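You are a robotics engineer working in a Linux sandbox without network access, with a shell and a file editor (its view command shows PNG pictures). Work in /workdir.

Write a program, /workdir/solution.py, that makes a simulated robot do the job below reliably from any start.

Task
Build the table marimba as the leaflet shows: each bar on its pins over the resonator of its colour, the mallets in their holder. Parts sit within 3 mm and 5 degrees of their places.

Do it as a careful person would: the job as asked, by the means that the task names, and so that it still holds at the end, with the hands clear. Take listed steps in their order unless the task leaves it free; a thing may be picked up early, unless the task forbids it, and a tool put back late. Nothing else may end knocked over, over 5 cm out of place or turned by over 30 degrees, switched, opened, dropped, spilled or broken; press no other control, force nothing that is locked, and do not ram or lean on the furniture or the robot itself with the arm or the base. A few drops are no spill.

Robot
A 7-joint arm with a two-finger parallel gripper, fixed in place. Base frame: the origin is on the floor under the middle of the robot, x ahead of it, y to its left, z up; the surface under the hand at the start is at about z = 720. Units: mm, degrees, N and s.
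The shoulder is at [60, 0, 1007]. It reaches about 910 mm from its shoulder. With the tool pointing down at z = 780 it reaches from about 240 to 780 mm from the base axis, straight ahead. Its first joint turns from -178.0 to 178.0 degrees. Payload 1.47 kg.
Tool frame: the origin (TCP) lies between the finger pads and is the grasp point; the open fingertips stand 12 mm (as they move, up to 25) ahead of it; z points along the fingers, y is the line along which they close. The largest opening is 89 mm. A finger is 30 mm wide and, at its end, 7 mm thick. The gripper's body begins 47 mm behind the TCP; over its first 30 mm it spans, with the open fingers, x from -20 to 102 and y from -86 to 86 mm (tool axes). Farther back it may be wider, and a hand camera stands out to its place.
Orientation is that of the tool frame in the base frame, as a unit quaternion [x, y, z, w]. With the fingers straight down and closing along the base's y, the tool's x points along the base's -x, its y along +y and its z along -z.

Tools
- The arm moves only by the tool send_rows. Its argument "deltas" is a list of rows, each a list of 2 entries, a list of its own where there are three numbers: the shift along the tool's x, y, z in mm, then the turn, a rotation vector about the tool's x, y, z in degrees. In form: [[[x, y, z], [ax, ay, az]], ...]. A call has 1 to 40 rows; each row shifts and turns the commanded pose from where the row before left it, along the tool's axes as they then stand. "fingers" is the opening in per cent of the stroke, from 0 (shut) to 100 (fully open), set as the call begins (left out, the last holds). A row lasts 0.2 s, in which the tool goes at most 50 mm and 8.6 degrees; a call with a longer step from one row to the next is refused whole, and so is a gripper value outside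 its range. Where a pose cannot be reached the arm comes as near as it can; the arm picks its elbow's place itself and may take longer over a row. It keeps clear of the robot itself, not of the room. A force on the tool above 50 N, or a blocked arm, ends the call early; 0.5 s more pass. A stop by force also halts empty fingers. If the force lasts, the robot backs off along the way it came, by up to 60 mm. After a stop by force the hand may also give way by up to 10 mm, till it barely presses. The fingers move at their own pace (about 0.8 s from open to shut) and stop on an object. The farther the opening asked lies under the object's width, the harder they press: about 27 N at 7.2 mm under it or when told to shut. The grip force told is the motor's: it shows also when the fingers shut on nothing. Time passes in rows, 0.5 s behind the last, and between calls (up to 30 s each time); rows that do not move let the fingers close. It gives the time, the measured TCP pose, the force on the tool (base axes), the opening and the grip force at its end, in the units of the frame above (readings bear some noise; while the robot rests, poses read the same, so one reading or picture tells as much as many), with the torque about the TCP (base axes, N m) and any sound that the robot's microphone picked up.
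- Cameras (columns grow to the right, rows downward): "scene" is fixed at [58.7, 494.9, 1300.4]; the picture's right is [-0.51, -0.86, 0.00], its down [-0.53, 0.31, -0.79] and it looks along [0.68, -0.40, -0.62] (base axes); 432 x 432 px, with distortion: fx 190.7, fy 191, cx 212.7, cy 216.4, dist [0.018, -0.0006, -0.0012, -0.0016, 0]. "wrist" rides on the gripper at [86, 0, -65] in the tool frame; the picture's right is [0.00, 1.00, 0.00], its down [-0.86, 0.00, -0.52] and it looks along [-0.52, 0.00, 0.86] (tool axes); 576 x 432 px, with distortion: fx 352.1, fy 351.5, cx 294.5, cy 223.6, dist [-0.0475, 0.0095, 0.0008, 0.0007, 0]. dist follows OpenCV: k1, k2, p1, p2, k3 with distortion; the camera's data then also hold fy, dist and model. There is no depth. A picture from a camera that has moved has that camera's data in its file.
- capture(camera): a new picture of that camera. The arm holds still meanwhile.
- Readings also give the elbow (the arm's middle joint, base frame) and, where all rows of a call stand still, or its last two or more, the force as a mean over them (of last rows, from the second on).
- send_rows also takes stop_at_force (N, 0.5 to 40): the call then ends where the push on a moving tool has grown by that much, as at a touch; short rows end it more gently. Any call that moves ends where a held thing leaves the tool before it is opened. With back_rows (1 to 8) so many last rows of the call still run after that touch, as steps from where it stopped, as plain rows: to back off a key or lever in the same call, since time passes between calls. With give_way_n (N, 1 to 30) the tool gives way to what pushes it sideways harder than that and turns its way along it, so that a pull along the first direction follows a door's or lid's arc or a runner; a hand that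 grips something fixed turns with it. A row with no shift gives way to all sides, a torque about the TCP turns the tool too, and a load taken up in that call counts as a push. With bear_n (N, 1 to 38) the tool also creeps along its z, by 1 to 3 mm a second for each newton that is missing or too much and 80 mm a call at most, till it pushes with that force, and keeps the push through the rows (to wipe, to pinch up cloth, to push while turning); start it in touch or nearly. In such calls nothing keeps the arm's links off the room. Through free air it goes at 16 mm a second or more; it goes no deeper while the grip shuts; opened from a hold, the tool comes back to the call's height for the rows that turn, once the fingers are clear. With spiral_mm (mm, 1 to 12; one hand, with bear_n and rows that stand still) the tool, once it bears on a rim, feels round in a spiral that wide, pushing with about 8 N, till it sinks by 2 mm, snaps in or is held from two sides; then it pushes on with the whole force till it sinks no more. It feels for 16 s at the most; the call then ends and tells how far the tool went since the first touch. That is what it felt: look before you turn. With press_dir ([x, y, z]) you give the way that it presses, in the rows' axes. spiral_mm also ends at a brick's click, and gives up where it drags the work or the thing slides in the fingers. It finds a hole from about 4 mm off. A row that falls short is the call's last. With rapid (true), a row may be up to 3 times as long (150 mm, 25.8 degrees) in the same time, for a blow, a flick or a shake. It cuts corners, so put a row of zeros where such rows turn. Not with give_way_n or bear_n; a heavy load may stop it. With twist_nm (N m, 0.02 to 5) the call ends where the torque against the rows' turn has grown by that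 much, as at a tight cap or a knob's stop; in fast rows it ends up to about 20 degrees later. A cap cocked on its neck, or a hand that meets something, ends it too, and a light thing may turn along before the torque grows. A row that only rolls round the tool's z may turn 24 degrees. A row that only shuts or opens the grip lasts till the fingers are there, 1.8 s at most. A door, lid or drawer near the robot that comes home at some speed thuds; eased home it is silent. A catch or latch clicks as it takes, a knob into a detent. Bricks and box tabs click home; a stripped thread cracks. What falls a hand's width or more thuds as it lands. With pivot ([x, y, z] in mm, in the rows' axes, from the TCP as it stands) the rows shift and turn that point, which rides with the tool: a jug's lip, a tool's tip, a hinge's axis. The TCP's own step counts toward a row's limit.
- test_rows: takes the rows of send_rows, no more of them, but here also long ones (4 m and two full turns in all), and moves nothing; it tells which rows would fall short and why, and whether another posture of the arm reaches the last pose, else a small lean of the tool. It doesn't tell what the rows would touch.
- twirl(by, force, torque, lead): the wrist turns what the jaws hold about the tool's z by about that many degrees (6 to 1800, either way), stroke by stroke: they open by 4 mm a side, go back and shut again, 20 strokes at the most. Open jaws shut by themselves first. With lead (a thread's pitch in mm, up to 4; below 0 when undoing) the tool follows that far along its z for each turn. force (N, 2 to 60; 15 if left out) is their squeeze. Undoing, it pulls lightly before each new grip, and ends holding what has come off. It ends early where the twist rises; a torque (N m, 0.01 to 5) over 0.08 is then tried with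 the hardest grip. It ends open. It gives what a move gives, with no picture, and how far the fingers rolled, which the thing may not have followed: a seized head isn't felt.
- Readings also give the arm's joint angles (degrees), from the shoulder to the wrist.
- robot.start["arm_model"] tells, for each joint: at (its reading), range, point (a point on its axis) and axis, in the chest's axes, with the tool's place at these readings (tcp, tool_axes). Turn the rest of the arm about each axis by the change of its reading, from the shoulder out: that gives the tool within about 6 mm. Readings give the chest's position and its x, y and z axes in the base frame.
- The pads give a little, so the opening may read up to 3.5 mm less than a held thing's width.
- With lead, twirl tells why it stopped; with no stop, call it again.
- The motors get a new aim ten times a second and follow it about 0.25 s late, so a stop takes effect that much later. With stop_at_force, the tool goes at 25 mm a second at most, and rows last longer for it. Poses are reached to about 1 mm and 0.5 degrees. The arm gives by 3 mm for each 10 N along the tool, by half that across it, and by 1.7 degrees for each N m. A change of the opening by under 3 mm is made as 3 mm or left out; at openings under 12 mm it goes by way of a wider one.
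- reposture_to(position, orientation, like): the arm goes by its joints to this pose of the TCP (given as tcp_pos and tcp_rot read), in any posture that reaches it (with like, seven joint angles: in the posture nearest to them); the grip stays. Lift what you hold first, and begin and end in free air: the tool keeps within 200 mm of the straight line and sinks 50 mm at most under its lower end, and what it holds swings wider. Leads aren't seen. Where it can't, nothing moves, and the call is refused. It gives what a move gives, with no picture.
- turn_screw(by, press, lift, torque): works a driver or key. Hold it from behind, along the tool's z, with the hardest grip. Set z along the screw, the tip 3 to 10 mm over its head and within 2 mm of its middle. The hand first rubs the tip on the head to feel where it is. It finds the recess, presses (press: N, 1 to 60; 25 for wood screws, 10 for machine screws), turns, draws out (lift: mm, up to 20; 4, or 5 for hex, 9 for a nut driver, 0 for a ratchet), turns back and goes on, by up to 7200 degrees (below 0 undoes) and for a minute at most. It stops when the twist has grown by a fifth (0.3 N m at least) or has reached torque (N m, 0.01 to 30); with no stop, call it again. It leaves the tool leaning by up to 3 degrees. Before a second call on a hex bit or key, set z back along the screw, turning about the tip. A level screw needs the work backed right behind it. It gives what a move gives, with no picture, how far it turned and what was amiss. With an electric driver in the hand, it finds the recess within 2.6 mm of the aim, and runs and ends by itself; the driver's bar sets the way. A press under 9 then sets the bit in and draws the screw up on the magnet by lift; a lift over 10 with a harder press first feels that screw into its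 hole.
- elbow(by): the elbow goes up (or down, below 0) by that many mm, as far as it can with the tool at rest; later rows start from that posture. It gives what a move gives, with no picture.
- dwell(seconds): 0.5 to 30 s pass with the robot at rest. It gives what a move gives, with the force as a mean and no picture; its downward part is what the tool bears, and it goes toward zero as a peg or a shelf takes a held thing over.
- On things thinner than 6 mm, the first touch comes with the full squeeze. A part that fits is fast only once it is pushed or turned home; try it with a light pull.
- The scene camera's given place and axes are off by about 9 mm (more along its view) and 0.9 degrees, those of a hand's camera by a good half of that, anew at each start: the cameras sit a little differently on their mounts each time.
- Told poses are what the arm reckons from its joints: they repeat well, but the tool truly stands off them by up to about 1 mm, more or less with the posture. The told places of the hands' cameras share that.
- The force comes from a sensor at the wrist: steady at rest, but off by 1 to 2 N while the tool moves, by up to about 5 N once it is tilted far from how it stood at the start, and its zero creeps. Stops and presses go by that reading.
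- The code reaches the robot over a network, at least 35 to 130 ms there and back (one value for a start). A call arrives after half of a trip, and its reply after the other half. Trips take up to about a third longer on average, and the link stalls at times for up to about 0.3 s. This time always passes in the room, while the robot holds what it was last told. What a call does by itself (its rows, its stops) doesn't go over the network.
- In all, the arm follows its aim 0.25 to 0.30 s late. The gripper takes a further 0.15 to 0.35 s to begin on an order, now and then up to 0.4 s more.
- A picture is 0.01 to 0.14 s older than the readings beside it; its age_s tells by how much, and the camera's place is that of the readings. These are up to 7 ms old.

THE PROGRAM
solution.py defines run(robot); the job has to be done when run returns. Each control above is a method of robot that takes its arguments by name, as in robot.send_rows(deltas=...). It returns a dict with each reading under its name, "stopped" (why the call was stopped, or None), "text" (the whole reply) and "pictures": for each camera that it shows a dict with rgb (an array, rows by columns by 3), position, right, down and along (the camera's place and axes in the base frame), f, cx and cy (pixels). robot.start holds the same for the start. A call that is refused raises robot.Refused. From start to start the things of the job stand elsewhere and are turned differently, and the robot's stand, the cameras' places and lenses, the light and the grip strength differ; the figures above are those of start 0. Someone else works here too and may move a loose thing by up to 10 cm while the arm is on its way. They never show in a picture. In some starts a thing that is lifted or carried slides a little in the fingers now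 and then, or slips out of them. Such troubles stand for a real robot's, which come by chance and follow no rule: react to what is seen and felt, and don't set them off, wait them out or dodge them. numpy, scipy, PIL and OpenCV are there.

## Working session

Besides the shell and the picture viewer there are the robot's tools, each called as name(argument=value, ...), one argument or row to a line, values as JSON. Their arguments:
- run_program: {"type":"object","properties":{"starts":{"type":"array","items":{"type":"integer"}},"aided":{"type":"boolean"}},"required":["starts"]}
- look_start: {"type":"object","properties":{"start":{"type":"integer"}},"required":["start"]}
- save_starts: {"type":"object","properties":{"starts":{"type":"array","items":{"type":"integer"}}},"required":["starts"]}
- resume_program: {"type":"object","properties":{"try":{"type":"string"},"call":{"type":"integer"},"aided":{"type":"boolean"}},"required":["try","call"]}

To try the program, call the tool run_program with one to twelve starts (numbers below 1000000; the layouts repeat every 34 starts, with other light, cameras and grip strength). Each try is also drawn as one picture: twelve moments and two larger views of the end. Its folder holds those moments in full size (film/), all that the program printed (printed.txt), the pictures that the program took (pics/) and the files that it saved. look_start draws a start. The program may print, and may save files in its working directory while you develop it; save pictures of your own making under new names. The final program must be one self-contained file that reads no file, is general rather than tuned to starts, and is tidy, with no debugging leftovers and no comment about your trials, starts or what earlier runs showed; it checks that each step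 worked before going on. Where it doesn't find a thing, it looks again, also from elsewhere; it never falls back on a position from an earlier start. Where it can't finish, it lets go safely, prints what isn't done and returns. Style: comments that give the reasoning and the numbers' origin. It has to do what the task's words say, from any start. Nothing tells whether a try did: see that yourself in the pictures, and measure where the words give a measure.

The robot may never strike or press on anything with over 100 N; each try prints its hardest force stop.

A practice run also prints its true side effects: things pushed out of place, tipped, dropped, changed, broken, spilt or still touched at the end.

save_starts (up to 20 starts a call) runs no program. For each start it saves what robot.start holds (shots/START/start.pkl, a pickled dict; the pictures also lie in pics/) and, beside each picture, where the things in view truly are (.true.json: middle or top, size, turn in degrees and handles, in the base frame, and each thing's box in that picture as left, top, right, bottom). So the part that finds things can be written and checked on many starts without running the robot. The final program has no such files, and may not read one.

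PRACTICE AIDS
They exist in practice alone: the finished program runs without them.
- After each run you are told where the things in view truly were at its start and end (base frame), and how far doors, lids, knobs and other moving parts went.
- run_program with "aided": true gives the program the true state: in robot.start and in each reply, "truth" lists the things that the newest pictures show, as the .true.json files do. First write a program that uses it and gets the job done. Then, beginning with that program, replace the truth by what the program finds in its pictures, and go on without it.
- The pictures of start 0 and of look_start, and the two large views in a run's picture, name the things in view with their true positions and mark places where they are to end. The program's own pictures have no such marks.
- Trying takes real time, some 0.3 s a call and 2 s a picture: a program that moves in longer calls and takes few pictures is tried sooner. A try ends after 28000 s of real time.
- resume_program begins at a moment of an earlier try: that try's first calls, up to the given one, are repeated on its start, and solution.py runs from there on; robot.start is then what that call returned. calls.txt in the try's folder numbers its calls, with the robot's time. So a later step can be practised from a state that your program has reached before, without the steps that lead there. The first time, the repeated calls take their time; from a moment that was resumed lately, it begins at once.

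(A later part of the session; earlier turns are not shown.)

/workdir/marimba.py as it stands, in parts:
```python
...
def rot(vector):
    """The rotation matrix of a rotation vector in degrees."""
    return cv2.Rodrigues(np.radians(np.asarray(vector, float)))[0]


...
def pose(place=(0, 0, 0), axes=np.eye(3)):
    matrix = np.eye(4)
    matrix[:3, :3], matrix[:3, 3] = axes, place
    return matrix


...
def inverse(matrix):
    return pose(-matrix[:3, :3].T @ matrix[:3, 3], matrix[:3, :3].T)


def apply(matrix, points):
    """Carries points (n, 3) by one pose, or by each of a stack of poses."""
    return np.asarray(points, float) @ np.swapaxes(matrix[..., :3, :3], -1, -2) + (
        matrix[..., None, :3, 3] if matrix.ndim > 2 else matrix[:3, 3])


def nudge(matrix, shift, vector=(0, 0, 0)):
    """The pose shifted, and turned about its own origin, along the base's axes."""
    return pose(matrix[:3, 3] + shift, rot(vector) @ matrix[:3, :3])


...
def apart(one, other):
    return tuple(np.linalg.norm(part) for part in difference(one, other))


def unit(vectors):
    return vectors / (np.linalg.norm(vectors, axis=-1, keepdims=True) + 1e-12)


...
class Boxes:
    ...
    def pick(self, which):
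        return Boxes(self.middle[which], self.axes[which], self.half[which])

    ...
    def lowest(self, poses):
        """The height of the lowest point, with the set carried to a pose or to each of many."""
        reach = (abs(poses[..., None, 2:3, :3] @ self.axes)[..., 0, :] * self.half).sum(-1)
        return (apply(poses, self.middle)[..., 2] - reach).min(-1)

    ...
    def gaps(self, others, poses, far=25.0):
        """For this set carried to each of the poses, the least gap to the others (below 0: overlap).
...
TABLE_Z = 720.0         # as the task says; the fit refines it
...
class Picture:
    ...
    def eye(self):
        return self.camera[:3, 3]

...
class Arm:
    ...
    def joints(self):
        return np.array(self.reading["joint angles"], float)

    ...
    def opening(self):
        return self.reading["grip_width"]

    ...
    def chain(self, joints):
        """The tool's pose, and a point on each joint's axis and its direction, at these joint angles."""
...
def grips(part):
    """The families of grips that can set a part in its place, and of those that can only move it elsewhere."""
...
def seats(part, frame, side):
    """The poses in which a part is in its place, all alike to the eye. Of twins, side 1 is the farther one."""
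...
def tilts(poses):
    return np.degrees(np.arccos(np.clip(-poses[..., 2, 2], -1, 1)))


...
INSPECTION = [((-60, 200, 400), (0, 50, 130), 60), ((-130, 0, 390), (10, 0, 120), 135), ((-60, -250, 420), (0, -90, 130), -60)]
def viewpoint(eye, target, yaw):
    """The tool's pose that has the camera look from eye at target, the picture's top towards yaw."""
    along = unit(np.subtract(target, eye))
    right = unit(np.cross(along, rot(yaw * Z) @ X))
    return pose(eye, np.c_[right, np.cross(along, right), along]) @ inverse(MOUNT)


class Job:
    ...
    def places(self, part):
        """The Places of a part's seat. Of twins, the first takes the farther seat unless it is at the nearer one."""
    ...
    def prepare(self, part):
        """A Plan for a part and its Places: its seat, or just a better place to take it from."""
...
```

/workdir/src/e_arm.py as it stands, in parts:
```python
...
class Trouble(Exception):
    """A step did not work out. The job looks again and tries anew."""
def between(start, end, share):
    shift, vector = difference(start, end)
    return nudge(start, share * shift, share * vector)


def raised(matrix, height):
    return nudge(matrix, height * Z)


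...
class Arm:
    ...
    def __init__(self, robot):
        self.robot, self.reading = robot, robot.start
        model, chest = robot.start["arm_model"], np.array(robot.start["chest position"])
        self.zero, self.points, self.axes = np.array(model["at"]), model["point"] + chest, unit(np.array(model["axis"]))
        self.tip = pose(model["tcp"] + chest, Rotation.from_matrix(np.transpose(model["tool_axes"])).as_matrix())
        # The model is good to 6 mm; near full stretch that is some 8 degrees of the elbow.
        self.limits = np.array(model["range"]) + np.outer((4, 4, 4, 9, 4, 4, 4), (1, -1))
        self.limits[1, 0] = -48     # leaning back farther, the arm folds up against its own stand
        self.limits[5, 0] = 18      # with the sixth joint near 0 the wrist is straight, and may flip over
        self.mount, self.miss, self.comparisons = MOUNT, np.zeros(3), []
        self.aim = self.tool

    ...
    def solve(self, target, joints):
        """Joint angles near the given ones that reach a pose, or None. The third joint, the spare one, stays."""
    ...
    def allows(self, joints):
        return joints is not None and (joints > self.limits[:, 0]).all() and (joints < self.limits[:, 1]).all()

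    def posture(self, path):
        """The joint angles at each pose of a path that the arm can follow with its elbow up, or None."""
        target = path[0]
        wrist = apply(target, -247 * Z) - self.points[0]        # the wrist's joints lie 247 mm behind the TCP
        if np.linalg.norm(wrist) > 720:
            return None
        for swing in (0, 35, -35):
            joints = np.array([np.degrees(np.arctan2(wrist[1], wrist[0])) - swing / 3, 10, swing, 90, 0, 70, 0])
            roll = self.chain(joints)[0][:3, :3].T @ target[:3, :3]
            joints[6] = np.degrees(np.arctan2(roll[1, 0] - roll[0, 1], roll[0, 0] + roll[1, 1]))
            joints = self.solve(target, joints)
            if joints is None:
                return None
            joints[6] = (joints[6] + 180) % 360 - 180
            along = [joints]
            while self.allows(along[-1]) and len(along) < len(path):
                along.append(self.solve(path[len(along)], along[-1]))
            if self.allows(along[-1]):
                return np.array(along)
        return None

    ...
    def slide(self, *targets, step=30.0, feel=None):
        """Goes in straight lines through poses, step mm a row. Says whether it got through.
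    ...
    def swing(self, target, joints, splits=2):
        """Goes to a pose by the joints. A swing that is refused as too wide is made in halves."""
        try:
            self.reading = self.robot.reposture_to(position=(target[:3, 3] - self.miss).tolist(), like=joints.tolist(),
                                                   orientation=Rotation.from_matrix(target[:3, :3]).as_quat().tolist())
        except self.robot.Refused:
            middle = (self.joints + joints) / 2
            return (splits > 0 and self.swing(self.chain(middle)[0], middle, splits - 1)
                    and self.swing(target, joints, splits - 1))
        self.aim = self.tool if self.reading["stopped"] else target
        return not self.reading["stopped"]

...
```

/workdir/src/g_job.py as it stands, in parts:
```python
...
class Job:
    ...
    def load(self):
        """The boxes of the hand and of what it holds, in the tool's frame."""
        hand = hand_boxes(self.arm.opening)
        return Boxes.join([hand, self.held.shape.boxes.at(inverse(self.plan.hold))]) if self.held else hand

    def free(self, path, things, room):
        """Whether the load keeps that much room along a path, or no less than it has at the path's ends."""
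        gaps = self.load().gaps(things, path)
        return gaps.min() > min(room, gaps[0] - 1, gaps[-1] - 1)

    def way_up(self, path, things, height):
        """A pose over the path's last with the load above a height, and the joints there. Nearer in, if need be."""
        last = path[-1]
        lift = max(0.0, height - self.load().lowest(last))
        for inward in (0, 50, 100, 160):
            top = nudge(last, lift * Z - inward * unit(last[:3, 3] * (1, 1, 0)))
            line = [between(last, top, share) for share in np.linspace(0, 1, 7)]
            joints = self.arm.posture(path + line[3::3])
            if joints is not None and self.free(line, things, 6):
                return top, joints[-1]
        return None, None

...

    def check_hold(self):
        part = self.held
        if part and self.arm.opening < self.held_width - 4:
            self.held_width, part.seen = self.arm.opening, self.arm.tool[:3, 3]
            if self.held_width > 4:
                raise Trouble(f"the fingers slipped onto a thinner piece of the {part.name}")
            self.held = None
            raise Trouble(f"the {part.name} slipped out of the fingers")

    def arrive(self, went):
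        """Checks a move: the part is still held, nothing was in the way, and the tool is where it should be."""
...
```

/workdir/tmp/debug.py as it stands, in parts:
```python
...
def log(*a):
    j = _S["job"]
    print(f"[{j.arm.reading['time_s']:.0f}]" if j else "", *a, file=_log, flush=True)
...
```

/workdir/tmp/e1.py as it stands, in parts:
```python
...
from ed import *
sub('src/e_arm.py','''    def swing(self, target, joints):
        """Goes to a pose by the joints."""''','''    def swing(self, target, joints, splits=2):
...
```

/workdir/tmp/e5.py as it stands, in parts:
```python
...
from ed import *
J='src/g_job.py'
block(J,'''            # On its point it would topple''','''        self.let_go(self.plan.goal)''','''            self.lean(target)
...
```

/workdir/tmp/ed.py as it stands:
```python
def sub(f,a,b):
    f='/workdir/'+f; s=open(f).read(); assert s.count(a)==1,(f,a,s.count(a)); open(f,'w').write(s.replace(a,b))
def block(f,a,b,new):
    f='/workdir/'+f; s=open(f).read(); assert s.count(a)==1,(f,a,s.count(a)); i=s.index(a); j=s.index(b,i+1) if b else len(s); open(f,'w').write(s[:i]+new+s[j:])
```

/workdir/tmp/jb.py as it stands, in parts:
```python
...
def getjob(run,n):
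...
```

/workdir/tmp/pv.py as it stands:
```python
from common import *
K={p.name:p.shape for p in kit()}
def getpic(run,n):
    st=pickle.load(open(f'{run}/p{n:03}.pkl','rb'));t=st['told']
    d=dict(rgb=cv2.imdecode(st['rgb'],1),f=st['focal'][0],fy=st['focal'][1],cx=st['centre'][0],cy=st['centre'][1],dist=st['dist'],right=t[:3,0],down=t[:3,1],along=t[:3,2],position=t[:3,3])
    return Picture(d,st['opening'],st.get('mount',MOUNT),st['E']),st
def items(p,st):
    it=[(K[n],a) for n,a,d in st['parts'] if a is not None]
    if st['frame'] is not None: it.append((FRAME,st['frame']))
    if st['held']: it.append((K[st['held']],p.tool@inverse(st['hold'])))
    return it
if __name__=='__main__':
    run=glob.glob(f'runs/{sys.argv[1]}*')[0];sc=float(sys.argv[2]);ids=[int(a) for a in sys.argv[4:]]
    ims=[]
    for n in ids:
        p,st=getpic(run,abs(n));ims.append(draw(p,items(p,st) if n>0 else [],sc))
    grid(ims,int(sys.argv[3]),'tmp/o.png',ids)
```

```bash
cd /workdir; sed 's/  */ /g' runs/025_start24/log.txt | cut -c1-170 | grep -v "located\|sits" | sed -n '95,200p' | cut -c1-130; grep -i -m5 "refus" runs/025_start35/calls.txt runs/024*/calls.txt | cut -c1-400; head -5 runs/025_start35/calls.txt | cut -c1-300
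```

```text
[307] ! travel there is no free way
[307] ! line_up there is no free way
[307] ! put there is no free way
[314] lowered [-0.4 -0.1 0.05 0. -0.1 -0.08] F [-0.2, 0.1, 1.0] T [-0.03, -0.04, 0.02]
[318] text: as far as the arm can: row 2 (row 2: the arm is stretched; short by 39.0 mm and 0.0 degrees) joints allow a turn about
[319] ! travel a move was cut short
[320] text: as far as the arm can: row 1 (row 1: the arm is stretched; short by 29.0 mm and 0.0 degrees) joints allow a turn about
[321] ! travel a move was cut short
[322] text: as far as the arm can: row 1 (row 1: the arm is stretched; short by 23.0 mm and 0.0 degrees) joints allow a turn about
[324] ! travel a move was cut short
[325] text: as far as the arm can: row 1 (row 1: the arm is stretched; short by 10.0 mm and 0.0 degrees) joints allow a turn about
[326] ! travel a move was cut short
[327] text: as far as the arm can: row 1 (row 1: the arm is stretched; short by 18.0 mm and 0.0 degrees) joints allow a turn about
[328] ! travel a move was cut short
[330] text: as far as the arm can: row 1 (row 1: the arm is stretched; short by 11.0 mm and 0.0 degrees) joints allow a turn about
[332] ! travel a move was cut short
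[332] text: as far as the arm can: row 1 (row 1: the arm is stretched; short by 8.0 mm and 0.0 degrees) joints allow a turn about 
[334] ! travel a move was cut short
[335] text: as far as the arm can: row 1 (row 1: the arm is stretched; short by 6.0 mm and 0.0 degrees) joints allow a turn about 
[336] ! travel a move was cut short
[337] text: as far as the arm can: row 1 (row 1: the arm is stretched; short by 7.0 mm and 0.0 degrees) joints allow a turn about 
[338] ! travel a move was cut short
[345] pic 33 lag [ 0.09 0.42 0.04 -0.03 0.07 -0.12] q [ -26. -11. 1. 131. 54. 56. -139.]
[349] pic 34 lag [ 0.14 -0.24 0.09 -0.06 0.29 0.09] q [-30. -6. 4. 116. 18. 47. 26.]
[349] YELLOW RESONATOR [820. 381. 736.] cost 2.1 w26/40 tilt 23/23 drop 0 final False hold [-23.7 0. -40.62]
[357] pic 35 lag [ 0.13 0.17 0.01 -0.09 0.1 -0.23] q [ 24. 59. 2. 59. 6. 41. -17.]
[357] approach: moved [-0.05 -0.48 0. -0. 0. 0.1 ]
[364] took: width 26.0 20.8 F [-0.5, 0.3, -0.5]
[371] pic 36 lag [ 0.42 -0.2 0.29 0.05 0.07 0.06] q [ 55. 58. -3. 45. -20. 78. 98.]
[371] held: change [-0.72 0.02 2.38 0.11 1.41 -0.02] edges 0.83 paint 0.67 n 83
[373] pic 37 lag [-0.07 -0.06 0.46 -0.05 0.02 0.1 ] q [ 55. 62. -3. 51. -20. 70. 100.]
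[373] held: change [ 0.05 0.09 -0.05 -0. -0. 0.06] edges 0.82 paint 0.67 n 83
[378] lowered [ 0.46 0.29 0.62 0.14 -0.06 0.13] F [-0.4, -0.3, 4.3] T [-0.03, 0.04, 0.04]
[381] pic 38 lag [0.21 0.23 0.4 0.27 0. 0.07] q [ 55. 60. -3. 50. -19. 72. 99.]
[381] YELLOW RESONATOR [576. 487. 736.] cost 1.8 w26/40 tilt 3/3 drop 0 final False hold [-19.22 0. -32. ]
[392] pic 39 lag [ 0.02 -0.21 -0.6 -0.04 0.03 -0.08] q [ 46. 60. 2. 49. -5. 71. -92.]
[392] approach: moved [ 0.03 -0.89 -0. -0. -0. -0.35]
[400] took: width 26.0 21.3 F [-0.2, -0.2, -0.7]
[405] pic 40 lag [-0.14 0.24 -0.02 -0.05 -0.02 0.23] q [ 57. 37. -0. 80. -2. 65. -52.]
[405] held: change [ 0.55 0.05 1. 0.14 -0.49 0.03] edges 0.83 paint 0.21 n 59
[407] pic 41 lag [ 0.3 -0.21 -0.26 -0.03 0.07 0.19] q [ 56. 42. 0. 85. -3. 54. -51.]
[407] held: change [-0.09 -0. 0.06 0.08 -0.24 0.02] edges 0.81 paint 0.25 n 59
[412] lowered [1.18 0.42 2.02 0.23 0.03 0.15] F [-0.2, -0.2, 0.5] T [0.02, -0.03, 0.01]
[415] pic 42 lag [ 0.35 -0.11 0.31 0.25 0.11 0.23] q [ 55. 39. 1. 85. -3. 57. -51.]
[415] YELLOW RESONATOR [426. 484. 736.] cost 8.0 w32/46 tilt 47/40 drop 15 final True hold [-19.45 0. 6.29]
[423] pic 43 lag [ 0.19 0.19 0.2 -0.08 0.05 0.08] q [ 32. 30. 4. 113. 69. 47. -128.]
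[423] approach: moved [-0.1 0.11 -0. 0. 0. 0.07]
[430] took: width 32.0 21.1 F [0.0, -0.1, -0.1]
[436] pic 44 lag [ 0.07 -0.09 -0.26 -0.1 -0.05 0.13] q [ 19. 25. -0. 80. -38. 90. -67.]
[436] held: change [ 1.23 -0.04 -0.73 0.06 -3.63 0.44] edges 0.93 paint 0.00 n 66
[438] pic 45 lag [ 0.51 -0. 0.16 -0.06 0.13 0.02] q [ 16. 26. 0. 89. -36. 79. -63.]
[438] held: change [-0. 0.02 -0. 0. -0.01 0.01] edges 0.94 paint 0.00 n 66
[444] lowered [-0.12 0.61 9.73 -0.07 0.18 -0.04] F [0.2, -0.2, -0.8] T [-0.03, 0.0, -0.01]
[447] pic 46 lag [-0.09 0.01 0.61 -0.05 0.14 0.02] q [ 16. 26. 0. 90. -36. 78. -62.]
[447] RED RESONATOR [707. 324. 745.] cost 1.7 w26/40 tilt 8/8 drop 0 final False hold [-17.71 0. -48.27]
[456] pic 47 lag [-0.57 -0.89 -0.25 0.08 0.06 0.15] q [ 26. 71. -1. 27. -7. 85. 111.]
[456] approach: moved [ 0.67 0.65 0. -0. -0. -0.19]
[463] took: width 26.0 21.5 F [-0.4, 0.1, -0.4]
[464] text: as far as the arm can: row 2 (row 2: the arm is stretched; short by 19.0 mm and 0.0 degrees) joints allow a turn about
[465] ! travel a move was cut short
[465] ! line_up a move was cut short
[465] ! put a move was cut short
[472] lowered [ 0.15 0.67 -0.16 0.09 0.08 0.35] F [-0.1, 0.0, 0.4] T [-0.05, -0.05, 0.02]
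[476] text: as far as the arm can: row 2 (row 2: the arm is stretched; short by 31.0 mm and 0.0 degrees) joints allow a turn about
[477] ! travel a move was cut short
[478] text: as far as the arm can: row 1 (row 1: the arm is stretched; short by 20.0 mm and 0.0 degrees) joints allow a turn about
[479] ! travel a move was cut short
[480] text: as far as the arm can: row 1 (row 1: the arm is stretched; short by 10.0 mm and 0.0 degrees) joints allow a turn about
[481] ! travel a move was cut short
[482] text: as far as the arm can: row 1 (row 1: the arm is stretched; short by 21.0 mm and 0.0 degrees) joints allow a turn about
[484] ! travel a move was cut short
[484] text: as far as the arm can: row 1 (row 1: the arm is stretched; short by 18.0 mm and 0.0 degrees) joints allow a turn about
[486] ! travel a move was cut short
[486] text: as far as the arm can: row 1 (row 1: the arm is stretched; short by 12.0 mm and 0.0 degrees) joints allow a turn about
[488] ! travel a move was cut short
[489] text: as far as the arm can: row 1 (row 1: the arm is stretched; short by 16.0 mm and 0.0 degrees) joints allow a turn about
[490] ! travel a move was cut short
[491] text: as far as the arm can: row 1 (row 1: the arm is stretched; short by 10.0 mm and 0.0 degrees) joints allow a turn about
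[492] ! travel a move was cut short
[493] text: as far as the arm can: row 2 (row 2: the arm is stretched; short by 7.0 mm and 0.0 degrees) joints allow a turn about 
[494] ! travel a move was cut short
[502] pic 48 lag [-0.06 -0.62 -0.2 0.16 0.04 -0.02] q [ -22. -10. -2. 130. 54. 55. -139.]
[506] pic 49 lag [ 0.61 -0.35 -0.25 -0.06 -0.06 0.06] q [-33. -6. 6. 116. 18. 47. 26.]
[510] pic 50 lag [ 0.11 0.31 0.21 -0.15 0.03 0.16] q [ 23. -3. 9. 122. -44. 37. 120.]
[515] pic 51 lag [-0.42 0.15 0.09 0. 0.05 -0.01] q [ 30. -4. -6. 124. 42. 32. -114.]
[515] RED RESONATOR [708. 326. 743.] cost 1.6 w26/40 tilt 8/8 drop 0 final False hold [-24.83 0. -54.12]
[526] pic 52 lag [-0.69 -0.84 -0.12 0.1 0.09 0.33] q [ 26. 70. -2. 27. -5. 85. 110.]
[526] approach: moved [-0.45 0.16 2.37 -0. 0. -0.01]
[533] took: width 26.0 20.9 F [-0.2, 0.0, -1.0]
[533] ! travel there is no free way
[533] ! line_up there is no free way
[533] ! put there is no free way
[540] lowered [ 0.28 0.09 -0.35 0.09 0.07 -0.24] F [0.0, -0.1, 0.3] T [0.0, -0.04, 0.01]
[544] text: as far as the arm can: row 1 (row 1: the arm is stretched; short by 9.0 mm and 0.0 degrees) joints allow a turn about 
[545] ! travel a move was cut short
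[546] text: as far as the arm can: row 1 (row 1: the arm is stretched; short by 19.0 mm and 0.0 degrees) joints allow a turn about
[547] ! travel a move was cut short
[548] text: as far as the arm can: row 1 (row 1: the arm is stretched; short by 29.0 mm and 0.0 degrees) joints allow a turn about
[550] ! travel a move was cut short
[551] text: as far as the arm can: row 1 (row 1: the arm is stretched; short by 23.0 mm and 0.0 degrees) joints allow a turn about
[553] ! travel a move was cut short
[554] text: as far as the arm can: row 1 (row 1: the arm is stretched; short by 10.0 mm and 0.0 degrees) joints allow a turn about
[556] ! travel a move was cut short
[556] text: as far as the arm can: row 1 (row 1: the arm is stretched; short by 17.0 mm and 0.0 degrees) joints allow a turn about
[558] ! travel a move was cut short
[559] text: as far as the arm can: row 1 (row 1: the arm is stretched; short by 11.0 mm and 0.0 degrees) joints allow a turn about
1 3.9 s reposture_to
2 3.9 s capture
3 6.9 s reposture_to
4 6.9 s capture
5 9.9 s reposture_to
```

```bash
cd /workdir; cat tmp/jb.py; cat tmp/t28.py; sed 's/  */ /g' runs/025_start36/log.txt | cut -c1-170 | awk '/^\[531\]/,/^\[600\]/' | head -30
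```

```text
from pv import *
import re
class Fake:
    Refused=Exception
    def __init__(s,st): s.start=st
def getjob(run,n):
    run=glob.glob(f'/workdir/runs/{run}*')[0];start=int(re.search(r'start(\d+)',run).group(1))
    p,st=getpic(run,n);first=pickle.load(open(f'{run}/p010.pkl','rb'))
    j=Job(Fake(pickle.load(open(f'/workdir/shots/{start%34}/start.pkl','rb'))))
    j.mount_error,j.frame,j.tray,j.leaflet=st['E'],st['frame'],first['frame'],st['leaflet']
    pool=list(j.parts)
    for name,at,done in st['parts']:
        q=[a for a in pool if a.name==name][0];pool.remove(q);q.at,q.done=at,done
    j.overview=[getpic(run,k)[0] for k in range(1,10)]
    for v in j.overview: v.camera=v.told@st['E']
    j.arm.aim=st['aim'];j.p={q.name:q for q in j.parts}
    return j,p,st
from jb import *
import time
rng=np.random.default_rng(int(sys.argv[1]));kind=sys.argv[2]
res=collections.Counter();bad=[]
G={};T=[]
for it in range(int(sys.argv[3])):
    run=rng.choice(['019_start6','019_start7','019_start9','019_start2','019_start12'])
    j,p,st=getjob(run,10)
    order=[q for q in j.parts]
    cands=[q for q in j.parts if q.kind==kind and q.at is not None]
    part=cands[rng.integers(len(cands))]
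    for q in order:
        if q is part or (q.kind==kind and rng.random()<0.5): 
            if q is part and kind in('panel',): break
            if q is part: continue
        elif order.index(q)>=min(order.index(c) for c in cands): continue
        side=1 if not any(o.name==q.name and o.done for o in order) else -1
        q.at=seats(q,j.frame,side)[0];q.done=True
    things=j.things(part);obst=things.pick(things.middle[:,2]+things.half[:,2]>TABLE_Z+10.5)
    home=part.at[:3,3].copy()
    for k in range(500):
        xy=home[:2]+rng.normal(size=2)*60
        loc=apply(inverse(j.tray),np.r_[xy,TABLE_Z]);floor=9 if (-230<loc[0]<110 and -450<loc[1]<440) else 0
        yaw=rng.uniform(0,360)
        R=rot(yaw*Z)@{'resonator':rot(-88*Y),'bar':np.eye(3),'mallet':rot(-86.5*Y),'rail':np.eye(3)}[kind]
        at=pose(np.r_[xy,0],R);at=at@pose(-part.shape.corners.mean(0));at[2,3]+=TABLE_Z+floor-part.shape.boxes.lowest(at)
        if part.shape.boxes.gaps(obst,at)[0]>0 and part.shape.boxes.gaps(things,raised(at,.5))[0]>0: break
    else: continue
    if rng.random()<0.5:
        d=rot(rng.uniform(0,360)*Z)@X
        for k in range(30):
            n=nudge(at,d)
            if part.shape.boxes.gaps(things,raised(n,.5))[0]<=0: break
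            at=n
    part.at=at;G[part.name]=G.get(part.name) or grips(part);part.grips,part.spare_grips=G[part.name]
    try:
        seq=();t=time.time()
        while True:
            plan,places=j.prepare(part);seq+=(round(plan.width),)
            if places.final: break
            part.at=plan.goal;part.moves+=1
        res[seq]+=1;T.append(time.time()-t)
    except Trouble:
        res['none']+=1;print(seq,run,part.name,'r %.0f'%np.hypot(*at[:2,3]),(inverse(j.tray)@at)[:3,3].round(),at[:3,2 if kind in('resonator','mallet') else 0].round(2),'gapfixed %.1f loose %.1f'%(part.shape.boxes.gaps(obst,at)[0],part.shape.boxes.gaps(j.boxes_of(False,part),at)[0]),flush=True)
print(kind,res,np.percentile(T,[50,90,100]))
[531] pic 69 lag [-0.17 -0.15 0.31 -0. -0.2 -0.17] q [-24. -19. 1. 129. 16. 46. 30.]
[531] sits red bar 3 edges 0.96 n 322 [ 1.41 -0.17 0.09 -0.01 0. 0.09]
[531] sits orange bar 3 edges 0.97 n 315 [-0.12 -0.2 0.1 -0. 0.01 0.04]
[531] sits yellow bar 3 edges 0.95 n 300 [ 0.45 0.04 0.13 -0. 0.03 -0.15]
[531] sits green bar 3 edges 0.98 n 305 [ 0.04 0.16 0.15 0. 0.02 -0.08]
[531] TEAL BAR [543. 489. 731.] cost 2.6 w28/42 tilt 7/0 drop 0 final True hold [ 0. 0. 24.14]
[539] pic 70 lag [ 0.08 0.15 0.54 0.09 0.08 -0.07] q [48. 69. -0. 31. -4. 85. 71.]
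[539] approach: moved [-0.8 0.52 -0.02 -0.09 -0.18 0.14]
[545] ! take the fingers met something on their way to the teal bar
[545] BLUE BAR [ 443. -356. 742.] cost 1.3 w28/42 tilt 0/0 drop 0 final True hold [ 0. 0. 22.14]
[547] text: as far as the arm can: row 2 (row 2: the arm is stretched; short by 31.0 mm and 0.0 degrees) joints allow a turn about the tool's z of: [110.0, -250.0] chest 
[548] ! travel a move was cut short
[548] ! approach a move was cut short
[548] PURPLE BAR [443. 310. 741.] cost 1.3 w28/42 tilt 10/10 drop 0 final True hold [ 3.84 0. 21.8 ]
[550] text: as far as the arm can: row 1 (row 1: the arm is stretched; short by 11.0 mm and 0.0 degrees) joints allow a turn about the tool's z of: [110.0, -250.0] chest 
[551] ! travel a move was cut short
[551] ! approach a move was cut short
[552] text: as far as the arm can: row 1 (row 1: the arm is stretched; short by 25.0 mm and 0.0 degrees) joints allow a turn about the tool's z of: [110.0, -250.0] chest 
[553] ! travel a move was cut short
[554] text: as far as the arm can: row 1 (row 1: the arm is stretched; short by 21.0 mm and 0.0 degrees) joints allow a turn about the tool's z of: [110.0, -250.0] chest 
[555] ! travel a move was cut short
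[556] text: as far as the arm can: row 1 (row 1: the arm is stretched; short by 18.0 mm and 0.0 degrees) joints allow a turn about the tool's z of: [110.0, -250.0] chest 
[557] ! travel a move was cut short
[558] text: as far as the arm can: row 1 (row 1: the arm is stretched; short by 12.0 mm and 0.0 degrees) joints allow a turn about the tool's z of: [110.0, -250.0] chest 
[559] ! travel a move was cut short
[560] text: as far as the arm can: row 1 (row 1: the arm is stretched; short by 11.0 mm and 0.0 degrees) joints allow a turn about the tool's z of: [110.0, -250.0] chest 
[561] ! travel a move was cut short
[562] text: as far as the arm can: row 2 (row 2: the arm is stretched; short by 8.0 mm and 0.0 degrees) joints allow a turn about the tool's z of: [110.0, -250.0] chest p
[563] ! travel a move was cut short
[570] pic 71 lag [ 0.27 0.08 0.72 0.12 -0.07 -0.08] q [ 24. -0. -27. 105. 9. 78. -171.]
```

```bash
cd /workdir; export OMP_NUM_THREADS=1 OPENBLAS_NUM_THREADS=1; cat > tmp/t40.py <<'EOF'
from jb import *
j,p,st=getjob('025_start35',10);a=j.arm
print(a.limits.T, a.points[0])
bad=set();good=set()
for f in glob.glob('/workdir/runs/02[2-5]*/log.txt')+glob.glob('/workdir/runs/019*/log.txt'):
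    for l in open(f):
        m=re.findall(r'\[([^\]]*)\]',l)
        if ' swing ' in l and 'False' in l and not 'swing 1' in l and not 'swing 0' in l: bad.add(tuple(float(x) for x in m[1].split()))
        if ' swing ' in l: good.add(tuple(float(x) for x in m[2].split()))
        if ' pic ' in l and ' q ' in l: good.add(tuple(float(x) for x in m[2].split()))
def info(q):
    t,pts,ax=a.chain(np.array(q));w=pts[5]-a.points[0]
    return np.hypot(*(t[:2,3]-a.points[0][:2])).round(),t[2,3].round(),np.hypot(*w[:2]).round(),w[2].round(),np.linalg.norm(w).round(),tilts(t).round()
print('bad');[print(q,*info(q)) for q in sorted(bad,key=lambda q:info(q)[2])]
print('good');[print(q,*info(q)) for q in sorted(good,key=lambda q:info(q)[2])[:14]]
print('good by tcp');[print(q,*info(q)) for q in sorted(good,key=lambda q:info(q)[0])[:8]]
print('far');[print(q,*info(q)) for q in sorted(good,key=lambda q:q[3])[:5]]
EOF
cd tmp; python t40.py; grep -rih -m2 "refus" /workdir/runs/025_start35/*.txt | head -3 | cut -c1-300; ls /workdir/runs/025_start35 | grep -v pkl
```

```text
[[-171.  -48. -171.    6. -171.   18. -171.]
 [ 171.  114.  171.  172.  171.  174.  171.]] [  60.1    0.  1007. ]
bad
(-57.0, -89.0, 0.0, 171.0, -7.0, 66.0, 39.0) 233.0 1021.0 36.0 182.0 186.0 33.0
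(-57.0, -80.0, 0.0, 157.0, -7.0, 71.0, 39.0) 233.0 1095.0 37.0 255.0 258.0 33.0
(-56.0, -74.0, 0.0, 153.0, 34.0, 92.0, -77.0) 212.0 1090.0 54.0 273.0 278.0 35.0
(-54.0, -78.0, 0.0, 161.0, 34.0, 88.0, -78.0) 213.0 1048.0 55.0 231.0 237.0 35.0
(-39.0, -63.0, 0.0, 147.0, -22.0, 81.0, 85.0) 247.0 1098.0 95.0 293.0 308.0 27.0
(-41.0, -66.0, 0.0, 159.0, -22.0, 73.0, 87.0) 247.0 1028.0 100.0 227.0 248.0 26.0
(-78.0, -58.0, 0.0, 154.0, 26.0, 81.0, -113.0) 242.0 1029.0 128.0 241.0 273.0 26.0
(-80.0, -55.0, 0.0, 143.0, 26.0, 89.0, -110.0) 243.0 1090.0 130.0 300.0 327.0 26.0
(-28.0, -54.0, 0.0, 141.0, 28.0, 71.0, -58.0) 309.0 1141.0 132.0 310.0 337.0 35.0
(-26.0, -57.0, 0.0, 155.0, 30.0, 60.0, -61.0) 312.0 1063.0 133.0 233.0 268.0 36.0
(-26.0, -57.0, 0.0, 155.0, 30.0, 60.0, -62.0) 312.0 1063.0 133.0 233.0 268.0 36.0
(-26.0, -57.0, 0.0, 157.0, 30.0, 59.0, -62.0) 309.0 1047.0 134.0 220.0 258.0 35.0
(-27.0, -56.0, 0.0, 150.0, 29.0, 64.0, -60.0) 312.0 1091.0 134.0 261.0 293.0 35.0
(-54.0, -53.0, 0.0, 143.0, 33.0, 98.0, -108.0) 228.0 1089.0 140.0 296.0 327.0 34.0
(-53.0, -54.0, 0.0, 150.0, 33.0, 93.0, -110.0) 228.0 1048.0 143.0 256.0 293.0 34.0
(-27.0, -46.0, 0.0, 142.0, 24.0, 73.0, -61.0) 311.0 1080.0 174.0 283.0 332.0 26.0
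(-26.0, -46.0, 0.0, 142.0, 24.0, 72.0, -61.0) 314.0 1082.0 174.0 283.0 332.0 26.0
(-25.0, -46.0, 0.0, 149.0, 25.0, 65.0, -63.0) 317.0 1039.0 177.0 240.0 298.0 26.0
(-26.0, -46.0, 0.0, 150.0, 25.0, 66.0, -64.0) 310.0 1029.0 177.0 234.0 293.0 26.0
(-26.0, -45.0, 0.0, 140.0, 24.0, 73.0, -60.0) 317.0 1092.0 178.0 292.0 342.0 26.0
(-42.0, -45.0, 0.0, 145.0, -20.0, 81.0, 114.0) 267.0 1034.0 181.0 261.0 318.0 20.0
(-29.0, -45.0, 0.0, 149.0, 26.0, 67.0, -102.0) 312.0 1031.0 181.0 237.0 298.0 26.0
(-31.0, -44.0, 0.0, 139.0, 24.0, 76.0, -99.0) 311.0 1089.0 182.0 295.0 346.0 25.0
(-41.0, -43.0, 0.0, 135.0, -19.0, 89.0, 112.0) 268.0 1088.0 184.0 316.0 365.0 19.0
(-38.0, -42.0, 0.0, 154.0, 16.0, 81.0, 47.0) 221.0 954.0 190.0 196.0 273.0 20.0
(-39.0, -43.0, 0.0, 146.0, 15.0, 90.0, 49.0) 220.0 1006.0 190.0 249.0 313.0 20.0
(-70.0, -39.0, 0.0, 141.0, 18.0, 86.0, -132.0) 262.0 1029.0 208.0 265.0 337.0 20.0
(44.0, -15.0, 0.0, 126.0, -30.0, 45.0, 62.0) 502.0 1074.0 322.0 246.0 406.0 34.0
(-63.0, -10.0, 0.0, 90.0, 0.0, 80.0, 8.0) 481.0 1235.0 325.0 433.0 542.0 20.0
(-62.0, -10.0, 0.0, 90.0, 0.0, 80.0, -7.0) 481.0 1235.0 325.0 433.0 542.0 20.0
(-62.0, -10.0, 0.0, 90.0, 0.0, 80.0, -1.0) 481.0 1235.0 325.0 433.0 542.0 20.0
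(-5.0, -12.0, 0.0, 120.0, 0.0, 71.0, 85.0) 420.0 1027.0 340.0 265.0 431.0 1.0
(-27.0, 6.0, 0.0, 85.0, 5.0, 80.0, -28.0) 541.0 1133.0 427.0 357.0 557.0 10.0
(-40.0, 32.0, 0.0, 37.0, 29.0, 127.0, 64.0) 500.0 1193.0 492.0 416.0 644.0 30.0
(-12.0, 22.0, 0.0, 91.0, 0.0, 68.0, -12.0) 576.0 948.0 504.0 190.0 538.0 1.0
(-69.0, 22.0, 0.0, 76.0, 37.0, 75.0, -84.0) 634.0 1096.0 508.0 281.0 581.0 37.0
(-69.0, 23.0, 0.0, 87.0, 39.0, 65.0, -91.0) 635.0 1013.0 511.0 205.0 551.0 36.0
(-68.0, 26.0, 0.0, 92.0, 42.0, 60.0, -96.0) 631.0 951.0 514.0 148.0 535.0 37.0
(-39.0, 46.0, 0.0, 23.0, 29.0, 127.0, 65.0) 546.0 1138.0 539.0 361.0 649.0 30.0
(34.0, 31.0, 0.0, 76.0, -49.0, 109.0, -56.0) 526.0 1046.0 546.0 198.0 581.0 60.0
(34.0, 31.0, 0.0, 76.0, -49.0, 108.0, -56.0) 530.0 1044.0 546.0 198.0 581.0 60.0
(-46.0, 35.0, 0.0, 52.0, 41.0, 126.0, 59.0) 502.0 1124.0 549.0 305.0 628.0 50.0
(50.0, 43.0, 0.0, 61.0, 18.0, 66.0, 118.0) 712.0 957.0 589.0 171.0 614.0 20.0
(-57.0, 49.0, 0.0, 46.0, -0.0, 85.0, 118.0) 680.0 960.0 604.0 200.0 636.0 0.0
good
(-16.0, -98.0, -0.0, 168.0, 7.0, 75.0, -11.0) 203.0 1051.0 2.0 201.0 201.0 36.0
(-12.0, -71.0, -0.0, 161.0, 5.0, 65.0, -13.0) 256.0 1039.0 83.0 223.0 237.0 25.0
(-12.0, -71.0, -0.0, 162.0, 5.0, 65.0, -13.0) 254.0 1030.0 84.0 217.0 232.0 24.0
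(-11.0, -70.0, -0.0, 161.0, 5.0, 64.0, -12.0) 260.0 1037.0 86.0 221.0 237.0 25.0
(-11.0, -70.0, -0.0, 162.0, 5.0, 64.0, -13.0) 258.0 1028.0 88.0 215.0 232.0 24.0
(4.0, -58.0, 0.0, 158.0, -2.0, 55.0, 5.0) 303.0 1032.0 130.0 217.0 253.0 25.0
(-9.0, -57.0, -0.0, 157.0, 4.0, 54.0, -10.0) 310.0 1039.0 134.0 220.0 258.0 26.0
(-9.0, -56.0, -0.0, 157.0, 4.0, 55.0, -11.0) 308.0 1031.0 137.0 218.0 258.0 24.0
(-8.0, -56.0, -0.0, 157.0, 4.0, 54.0, -10.0) 311.0 1034.0 137.0 218.0 258.0 25.0
(18.0, -56.0, 0.0, 157.0, -9.0, 56.0, 22.0) 305.0 1030.0 137.0 218.0 258.0 24.0
(-19.0, -52.0, -0.0, 155.0, 10.0, 54.0, -23.0) 321.0 1032.0 153.0 220.0 268.0 25.0
(6.0, -50.0, 0.0, 149.0, -15.0, 68.0, 35.0) 295.0 1042.0 160.0 252.0 298.0 19.0
(6.0, -50.0, 1.0, 149.0, -15.0, 68.0, 35.0) 295.0 1043.0 160.0 251.0 298.0 20.0
(-6.0, -47.0, 1.0, 151.0, -23.0, 64.0, 94.0) 311.0 1027.0 173.0 231.0 288.0 25.0
good by tcp
(-16.0, -98.0, -0.0, 168.0, 7.0, 75.0, -11.0) 203.0 1051.0 2.0 201.0 201.0 36.0
(-48.0, -29.0, 13.0, 167.0, 27.0, 58.0, 35.0) 215.0 831.0 192.0 77.0 206.0 21.0
(-48.0, -28.0, 13.0, 166.0, 27.0, 57.0, 35.0) 224.0 832.0 197.0 78.0 212.0 20.0
(-38.0, -41.0, -1.0, 144.0, 14.0, 88.0, 48.0) 235.0 1012.0 199.0 254.0 322.0 18.0
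(-38.0, -41.0, -1.0, 144.0, 14.0, 87.0, 50.0) 239.0 1013.0 199.0 254.0 322.0 18.0
(-41.0, -36.0, -3.0, 138.0, 26.0, 96.0, -130.0) 248.0 1050.0 222.0 272.0 351.0 33.0
(-12.0, -71.0, -0.0, 162.0, 5.0, 65.0, -13.0) 254.0 1030.0 84.0 217.0 232.0 24.0
(-20.0, -28.0, 1.0, 167.0, 14.0, 45.0, 60.0) 255.0 833.0 192.0 76.0 206.0 10.0
far
(48.0, 73.0, -0.0, 23.0, -4.0, 89.0, 71.0) 699.0 832.0 644.0 77.0 649.0 6.0
(-17.0, 55.0, -4.0, 23.0, 2.0, 121.0, 96.0) 581.0 1021.0 589.0 272.0 649.0 19.0
(-18.0, 54.0, 1.0, 24.0, -2.0, 121.0, 97.0) 578.0 1026.0 587.0 277.0 649.0 19.0
(42.0, 66.0, -0.0, 25.0, 0.0, 89.0, 40.0) 709.0 903.0 633.0 143.0 649.0 0.0
(-34.0, 66.0, -0.0, 25.0, 0.0, 89.0, -3.0) 709.0 903.0 633.0 143.0 649.0 0.0
calls.txt
film
film.png
log.txt
pics
printed.txt
solution.py
```

```bash
cd /workdir; export OMP_NUM_THREADS=1 OPENBLAS_NUM_THREADS=1; cat > tmp/e2.py <<'EOF'
import sys; sys.path.insert(0,'tmp')
from ed import *
sub('src/e_arm.py','''        # The model is good to 6 mm; near full stretch that is some 8 degrees of the elbow.
        self.limits = np.array(model["range"]) + np.outer((4, 4, 4, 9, 4, 4, 4), (1, -1))
        self.limits[1, 0] = -48     # leaning back farther, the arm folds up against its own stand
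''','''        self.limits = np.array(model["range"]) + np.outer((4, 4, 4, 9, 4, 4, 4), (1, -1))   # the model is not exact
        self.limits[1, 0] = -48     # leaning back farther, the arm folds up against its own stand
        self.limits[3, 0] = 27      # by the model, the arm is at full stretch with the elbow at 23 degrees
''')
block('src/g_job.py','    def way_up(self','    def check_hold(self','''    def ways_up(self, start, things, height):
        """Free straight ways (their middle and top) from a pose to where the load is above a height.

        Near full stretch the arm cannot rise straight up: the hand has to lean outward or come nearer in.
        """
        lift, outward = max(0.0, height - self.load().lowest(start)), unit(start[:3, 3] * (1, 1, 0))
        for inward, lean in ((0, 0), (0, 12), (50, 0), (0, 24), (100, 0), (50, 24), (160, 0), (-60, 0)):
            top = nudge(start, lift * Z - inward * outward, lean * np.cross(outward, Z))
            line = [between(start, top, share) for share in np.linspace(0, 1, 7)]
            if self.free(line, things, 6):
                yield line[3::3]

    def travel(self, target, then=None):
        """Goes to a pose, over the top of all things, in a posture from which the pose then is in reach too."""
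        arm, things = self.arm, self.things()
        far, turned = apart(arm.aim, target)
        ahead = [target] + ([] if then is None else [then])
        if (far < 130 and turned < 20 and arm.reaches(ahead) and
                self.free([between(arm.aim, target, share) for share in np.linspace(0, 1, 8)], things, 6)):
            return self.arrive(arm.slide(target))
        # The tallest things are the mallets: 170 mm in the tray and 220 mm in their holder.
        tallest = TABLE_Z + (220 if any(part.done and part.kind == "mallet" for part in self.parts) else 170)
        for height, by_home in itertools.product(tallest + np.array((35, 90, 170)), (False, True)):
            for way in self.ways_up(target, things, height):
                end, joints = way[-1], arm.posture(ahead[::-1] + way)
                if joints is not None:
                    break
            else:
                continue
            straight_up = raised(arm.aim, max(0.0, height - self.load().lowest(arm.aim)))
            start = next((way[-1] for way in self.ways_up(arm.aim, things, height) if arm.reaches(way)), straight_up)
            stops = [arm.solve(start, arm.joints), joints[-1]]
            stops[0] = arm.joints if stops[0] is None else stops[0]
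            if by_home:         # a posture with the hand high and pointing down, halfway round
                stops.insert(1, np.mean(stops, 0) * (1, 0, 0, 0, 0, 0, 1) + (0, -10, 0, 90, 0, 80, 0))
            arcs = [[arm.chain(one + share * (other - one))[0] for share in np.linspace(0, 1, 20)]
                    for one, other in zip(stops, stops[1:])]
            if all(self.free(arc, things, 22) for arc in arcs):
                if sum(apart(arm.aim, start)) > 3:
                    self.arrive(arm.slide(start, step=40))
                tops = [arc[-1] for arc in arcs[:-1]] + [end]
                if all(arm.swing(top, stop) for top, stop in zip(tops, stops[1:])):
                    return self.arrive(sum(apart(end, target)) < 0.1 or arm.slide(target, step=40))
                self.arrive(went=True)
        raise Trouble("there is no free way")

''')
sub('src/e_arm.py','''    def posture(self, path):''','''    def reaches(self, poses):
        """Whether the arm gets to each of some poses without a change of posture."""
        return all(self.allows(self.solve(at, self.joints)) for at in poses)

    def posture(self, path):''')
sub('src/e_arm.py','''        except self.robot.Refused:
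            middle''','''        except self.robot.Refused:
            middle''')
EOF
cat tmp/ed.py; python tmp/e2.py; grep -n "def check_hold" -B3 -A3 src/g_job.py; cat >> tmp/debug.py <<'EOF'
_run2 = run
def run(robot):
    f = robot.reposture_to
    class R:
        def __getattr__(s, n): return getattr(robot, n)
        def reposture_to(s, **k):
            try: return f(**k)
            except robot.Refused as e:
                log("  REFUSED", str(e)[:220]); raise
    _run2(R())
EOF
./mk.sh
```

```text
def sub(f,a,b):
    f='/workdir/'+f; s=open(f).read(); assert s.count(a)==1,(f,a,s.count(a)); open(f,'w').write(s.replace(a,b))
def block(f,a,b,new):
    f='/workdir/'+f; s=open(f).read(); assert s.count(a)==1,(f,a,s.count(a)); i=s.index(a); j=s.index(b,i+1) if b else len(s); open(f,'w').write(s[:i]+new+s[j:])
233-                self.arrive(went=True)
234-        raise Trouble("there is no free way")
235-
236:    def check_hold(self):
237-        part = self.held
238-        if part and self.arm.opening < self.held_width - 4:
239-            self.held_width, part.seen = self.arm.opening, self.arm.tool[:3, 3]
```

```bash
cd /workdir; export OMP_NUM_THREADS=1 OPENBLAS_NUM_THREADS=1; cat > tmp/t41.py <<'EOF'
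from jb import *
import time
rng=np.random.default_rng(int(sys.argv[1]));kind=sys.argv[2]
res=collections.Counter();G={}
def kin(j):
    a=j.arm;S=dict(q=np.array([0,-10,0,90,0,80,0.]))
    def setq(q,at):
        a.reading=dict(a.reading,**{'joint angles':list(q),'tcp_pos':at[:3,3]-a.miss,'tcp_rot':Rotation.from_matrix(at[:3,:3]).as_quat(),'stopped':None});a.aim=at
    setq(S['q'],a.chain(S['q'])[0])
    def slide(*targets,**k):
        for t in targets:
            s=a.aim
            for sh in np.linspace(0,1,6)[1:]:
                at=between(s,t,sh);q=a.solve(at,a.joints)
                if q is None or q[3]<23.5: raise Trouble('stretched')
                if (q<a.limits[:,0]-np.array([4,30,4,4,4,15,4])).any() or (q>a.limits[:,1]+4).any(): raise Trouble('limit %s'%q.round())
                setq(q,at)
        return True
    a.slide=slide;a.swing=lambda t,q:(setq(q,t),True)[1]
for it in range(int(sys.argv[3])):
    run=rng.choice(['019_start6','019_start7','019_start9','019_start2','019_start12','025_start24','025_start24'])
    j,p,st=getjob(run,10);kin(j)
    order=[q for q in j.parts]
    cands=[q for q in j.parts if q.kind==kind and q.at is not None]
    part=cands[rng.integers(len(cands))]
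    for q in order:
        if q is part or (q.kind==kind and rng.random()<0.5): 
            if q is part: continue
        elif order.index(q)>=min(order.index(c) for c in cands): continue
        side=1 if not any(o.name==q.name and o.done for o in order) else -1
        q.at=seats(q,j.frame,side)[0];q.done=True
    things=j.things(part);obst=things.pick(things.middle[:,2]+things.half[:,2]>TABLE_Z+10.5)
    home=part.at[:3,3].copy();stand=rng.random()<0.4 and kind=='resonator'
    for k in range(500):
        xy=home[:2]+rng.normal(size=2)*60
        loc=apply(inverse(j.tray),np.r_[xy,TABLE_Z]);floor=9 if (-230<loc[0]<110 and -450<loc[1]<440) else 0
        yaw=rng.uniform(0,360)
        R=rot(yaw*Z)@{'resonator':rot(-88*Y*(not stand)),'bar':np.eye(3),'mallet':rot(-86.5*Y),'rail':np.eye(3)}[kind]
        at=pose(np.r_[xy,0],R);at=at@pose(-part.shape.corners.mean(0));at[2,3]+=TABLE_Z+floor-part.shape.boxes.lowest(at)
        if part.shape.boxes.gaps(obst,at)[0]>0 and part.shape.boxes.gaps(things,raised(at,.5))[0]>0: break
    else: continue
    part.at=at;G[part.name]=G.get(part.name) or grips(part);part.grips,part.spare_grips=G[part.name]
    try:
        seq=()
        while True:
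            stage='plan';plan,places=j.prepare(part);seq+=(round(plan.width),)
            j.arm.reading['grip_width']=plan.opening
            stage='to';j.travel(plan.path[3],plan.path[0]);j.arm.slide(plan.path[0])
            j.held,j.plan,j.held_width=part,plan,plan.width;part.at=None;j.arm.reading['grip_width']=plan.width
            stage='lift';j.arm.slide(plan.path[5])
            if part.spare_grips:
                stage='high';j.travel(raised(plan.goal,places.rise+80*(not stand))@plan.hold,plan.goal@plan.hold)
            stage='carry';j.travel(raised(plan.goal,places.rise)@plan.hold,plan.goal@plan.hold)
            stage='down';j.arm.slide(plan.goal@plan.hold);j.held=None;part.at=plan.goal;part.moves+=1
            stage='up';j.arm.slide(raised(j.arm.aim,70))
            if places.final: break
        stage='leave';j.travel(viewpoint(apply(j.frame,INSPECTION[1][0]),apply(j.frame,INSPECTION[1][1]),INSPECTION[1][2]))
        res[len(seq)]+=1
    except Trouble as e:
        res[stage]+=1;print(seq,stage,e,run,part.name,'r %.0f'%np.hypot(*at[:2,3]),(inverse(j.tray)@at)[:3,3].round(),at[:3,2 if kind in('resonator','mallet') else 0].round(2),j.arm.joints.round(),flush=True)
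print(kind,res)
EOF
cd tmp; (timeout 550 python t41.py 1 resonator 90 > o1.txt 2>&1 &) ; timeout 280 python t41.py 2 bar 100; timeout 250 python t41.py 3 mallet 30; sleep 5; cat o1.txt
```

```text
() plan the hand finds no room to take the green bar 019_start7 green bar r 537 [ -31. -277.   15.] [-0.09  1.    0.  ] [  0. -10.   0.  90.   0.  80.   0.]
() plan the hand finds no room to take the green bar 019_start7 green bar r 495 [-30. -81.  15.] [ 0.22 -0.97  0.  ] [  0. -10.   0.  90.   0.  80.   0.]
() plan the hand finds no room to take the green bar 025_start24 green bar r 714 [  41. -221.   15.] [ 0.98 -0.2   0.  ] [  0. -10.   0.  90.   0.  80.   0.]
() plan the hand finds no room to take the purple bar 025_start24 purple bar r 890 [ 88. 568.   6.] [0.99 0.12 0.  ] [  0. -10.   0.  90.   0.  80.   0.]
() plan the hand finds no room to take the green bar 025_start24 green bar r 573 [ -76. -128.   15.] [0.72 0.69 0.  ] [  0. -10.   0.  90.   0.  80.   0.]
() plan the hand finds no room to take the green bar 025_start24 green bar r 636 [ -12. -134.   15.] [ 0.18 -0.98  0.  ] [  0. -10.   0.  90.   0.  80.   0.]
bar Counter({1: 73, 'plan': 6})
() plan the hand finds no room to take the mallet 025_start24 mallet r 1009 [ 282. -409.   12.] [0.99 0.1  0.06] [  0. -10.   0.  90.   0.  80.   0.]
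() plan the hand finds no room to take the mallet 019_start2 mallet r 848 [  30. -610.   12.] [ 0.27 -0.96  0.06] [  0. -10.   0.  90.   0.  80.   0.]
() plan the hand finds no room to take the mallet 019_start12 mallet r 662 [-139. -466.   12.] [-0.78  0.62  0.06] [  0. -10.   0.  90.   0.  80.   0.]
() plan the hand finds no room to take the mallet 025_start24 mallet r 703 [ -28. -336.   21.] [0.59 0.81 0.06] [  0. -10.   0.  90.   0.  80.   0.]
() plan the hand finds no room to take the mallet 025_start24 mallet r 678 [ -70. -355.   21.] [0.27 0.96 0.06] [  0. -10.   0.  90.   0.  80.   0.]
() plan the hand finds no room to take the mallet 019_start12 mallet r 723 [  55. -322.   21.] [-0.09  0.99  0.06] [  0. -10.   0.  90.   0.  80.   0.]
() plan the hand finds no room to take the mallet 025_start24 mallet r 866 [ -65. -626.   12.] [-0.8  -0.6   0.06] [  0. -10.   0.  90.   0.  80.   0.]
() plan the hand finds no room to take the mallet 025_start24 mallet r 668 [   7. -181.   21.] [0.45 0.89 0.06] [  0. -10.   0.  90.   0.  80.   0.]
() plan the hand finds no room to take the mallet 025_start24 mallet r 600 [-156. -341.   21.] [0.17 0.98 0.06] [  0. -10.   0.  90.   0.  80.   0.]
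mallet Counter({2: 15, 'plan': 9, 1: 4})
(26, 26, 32) to there is no free way 025_start24 orange resonator r 872 [ 139. -388.   26.] [ 0.66 -0.75  0.03] [55. 45.  0. 75.  0. 63.  4.]
(32,) high there is no free way 025_start24 teal resonator r 759 [111. 221.  26.] [0.99 0.16 0.03] [15. 56.  0. 58. -0. 64.  6.]
(26, 26, 32) to there is no free way 025_start24 red resonator r 875 [209. 301.  17.] [ 0.98 -0.2   0.03] [55. 46.  0. 74.  0. 63.  4.]
() plan the hand finds no room to take the red resonator 019_start2 red resonator r 887 [258. 290.  17.] [0.77 0.63 0.03] [  0. -10.   0.  90.   0.  80.   0.]
() plan the hand finds no room to take the red resonator 025_start24 red resonator r 894 [241. 258.  17.] [0.89 0.45 0.03] [  0. -10.   0.  90.   0.  80.   0.]
() plan the hand finds no room to take the yellow resonator 025_start24 yellow resonator r 843 [138. 393.  26.] [ 0.9  -0.43  0.03] [  0. -10.   0.  90.   0.  80.   0.]
```

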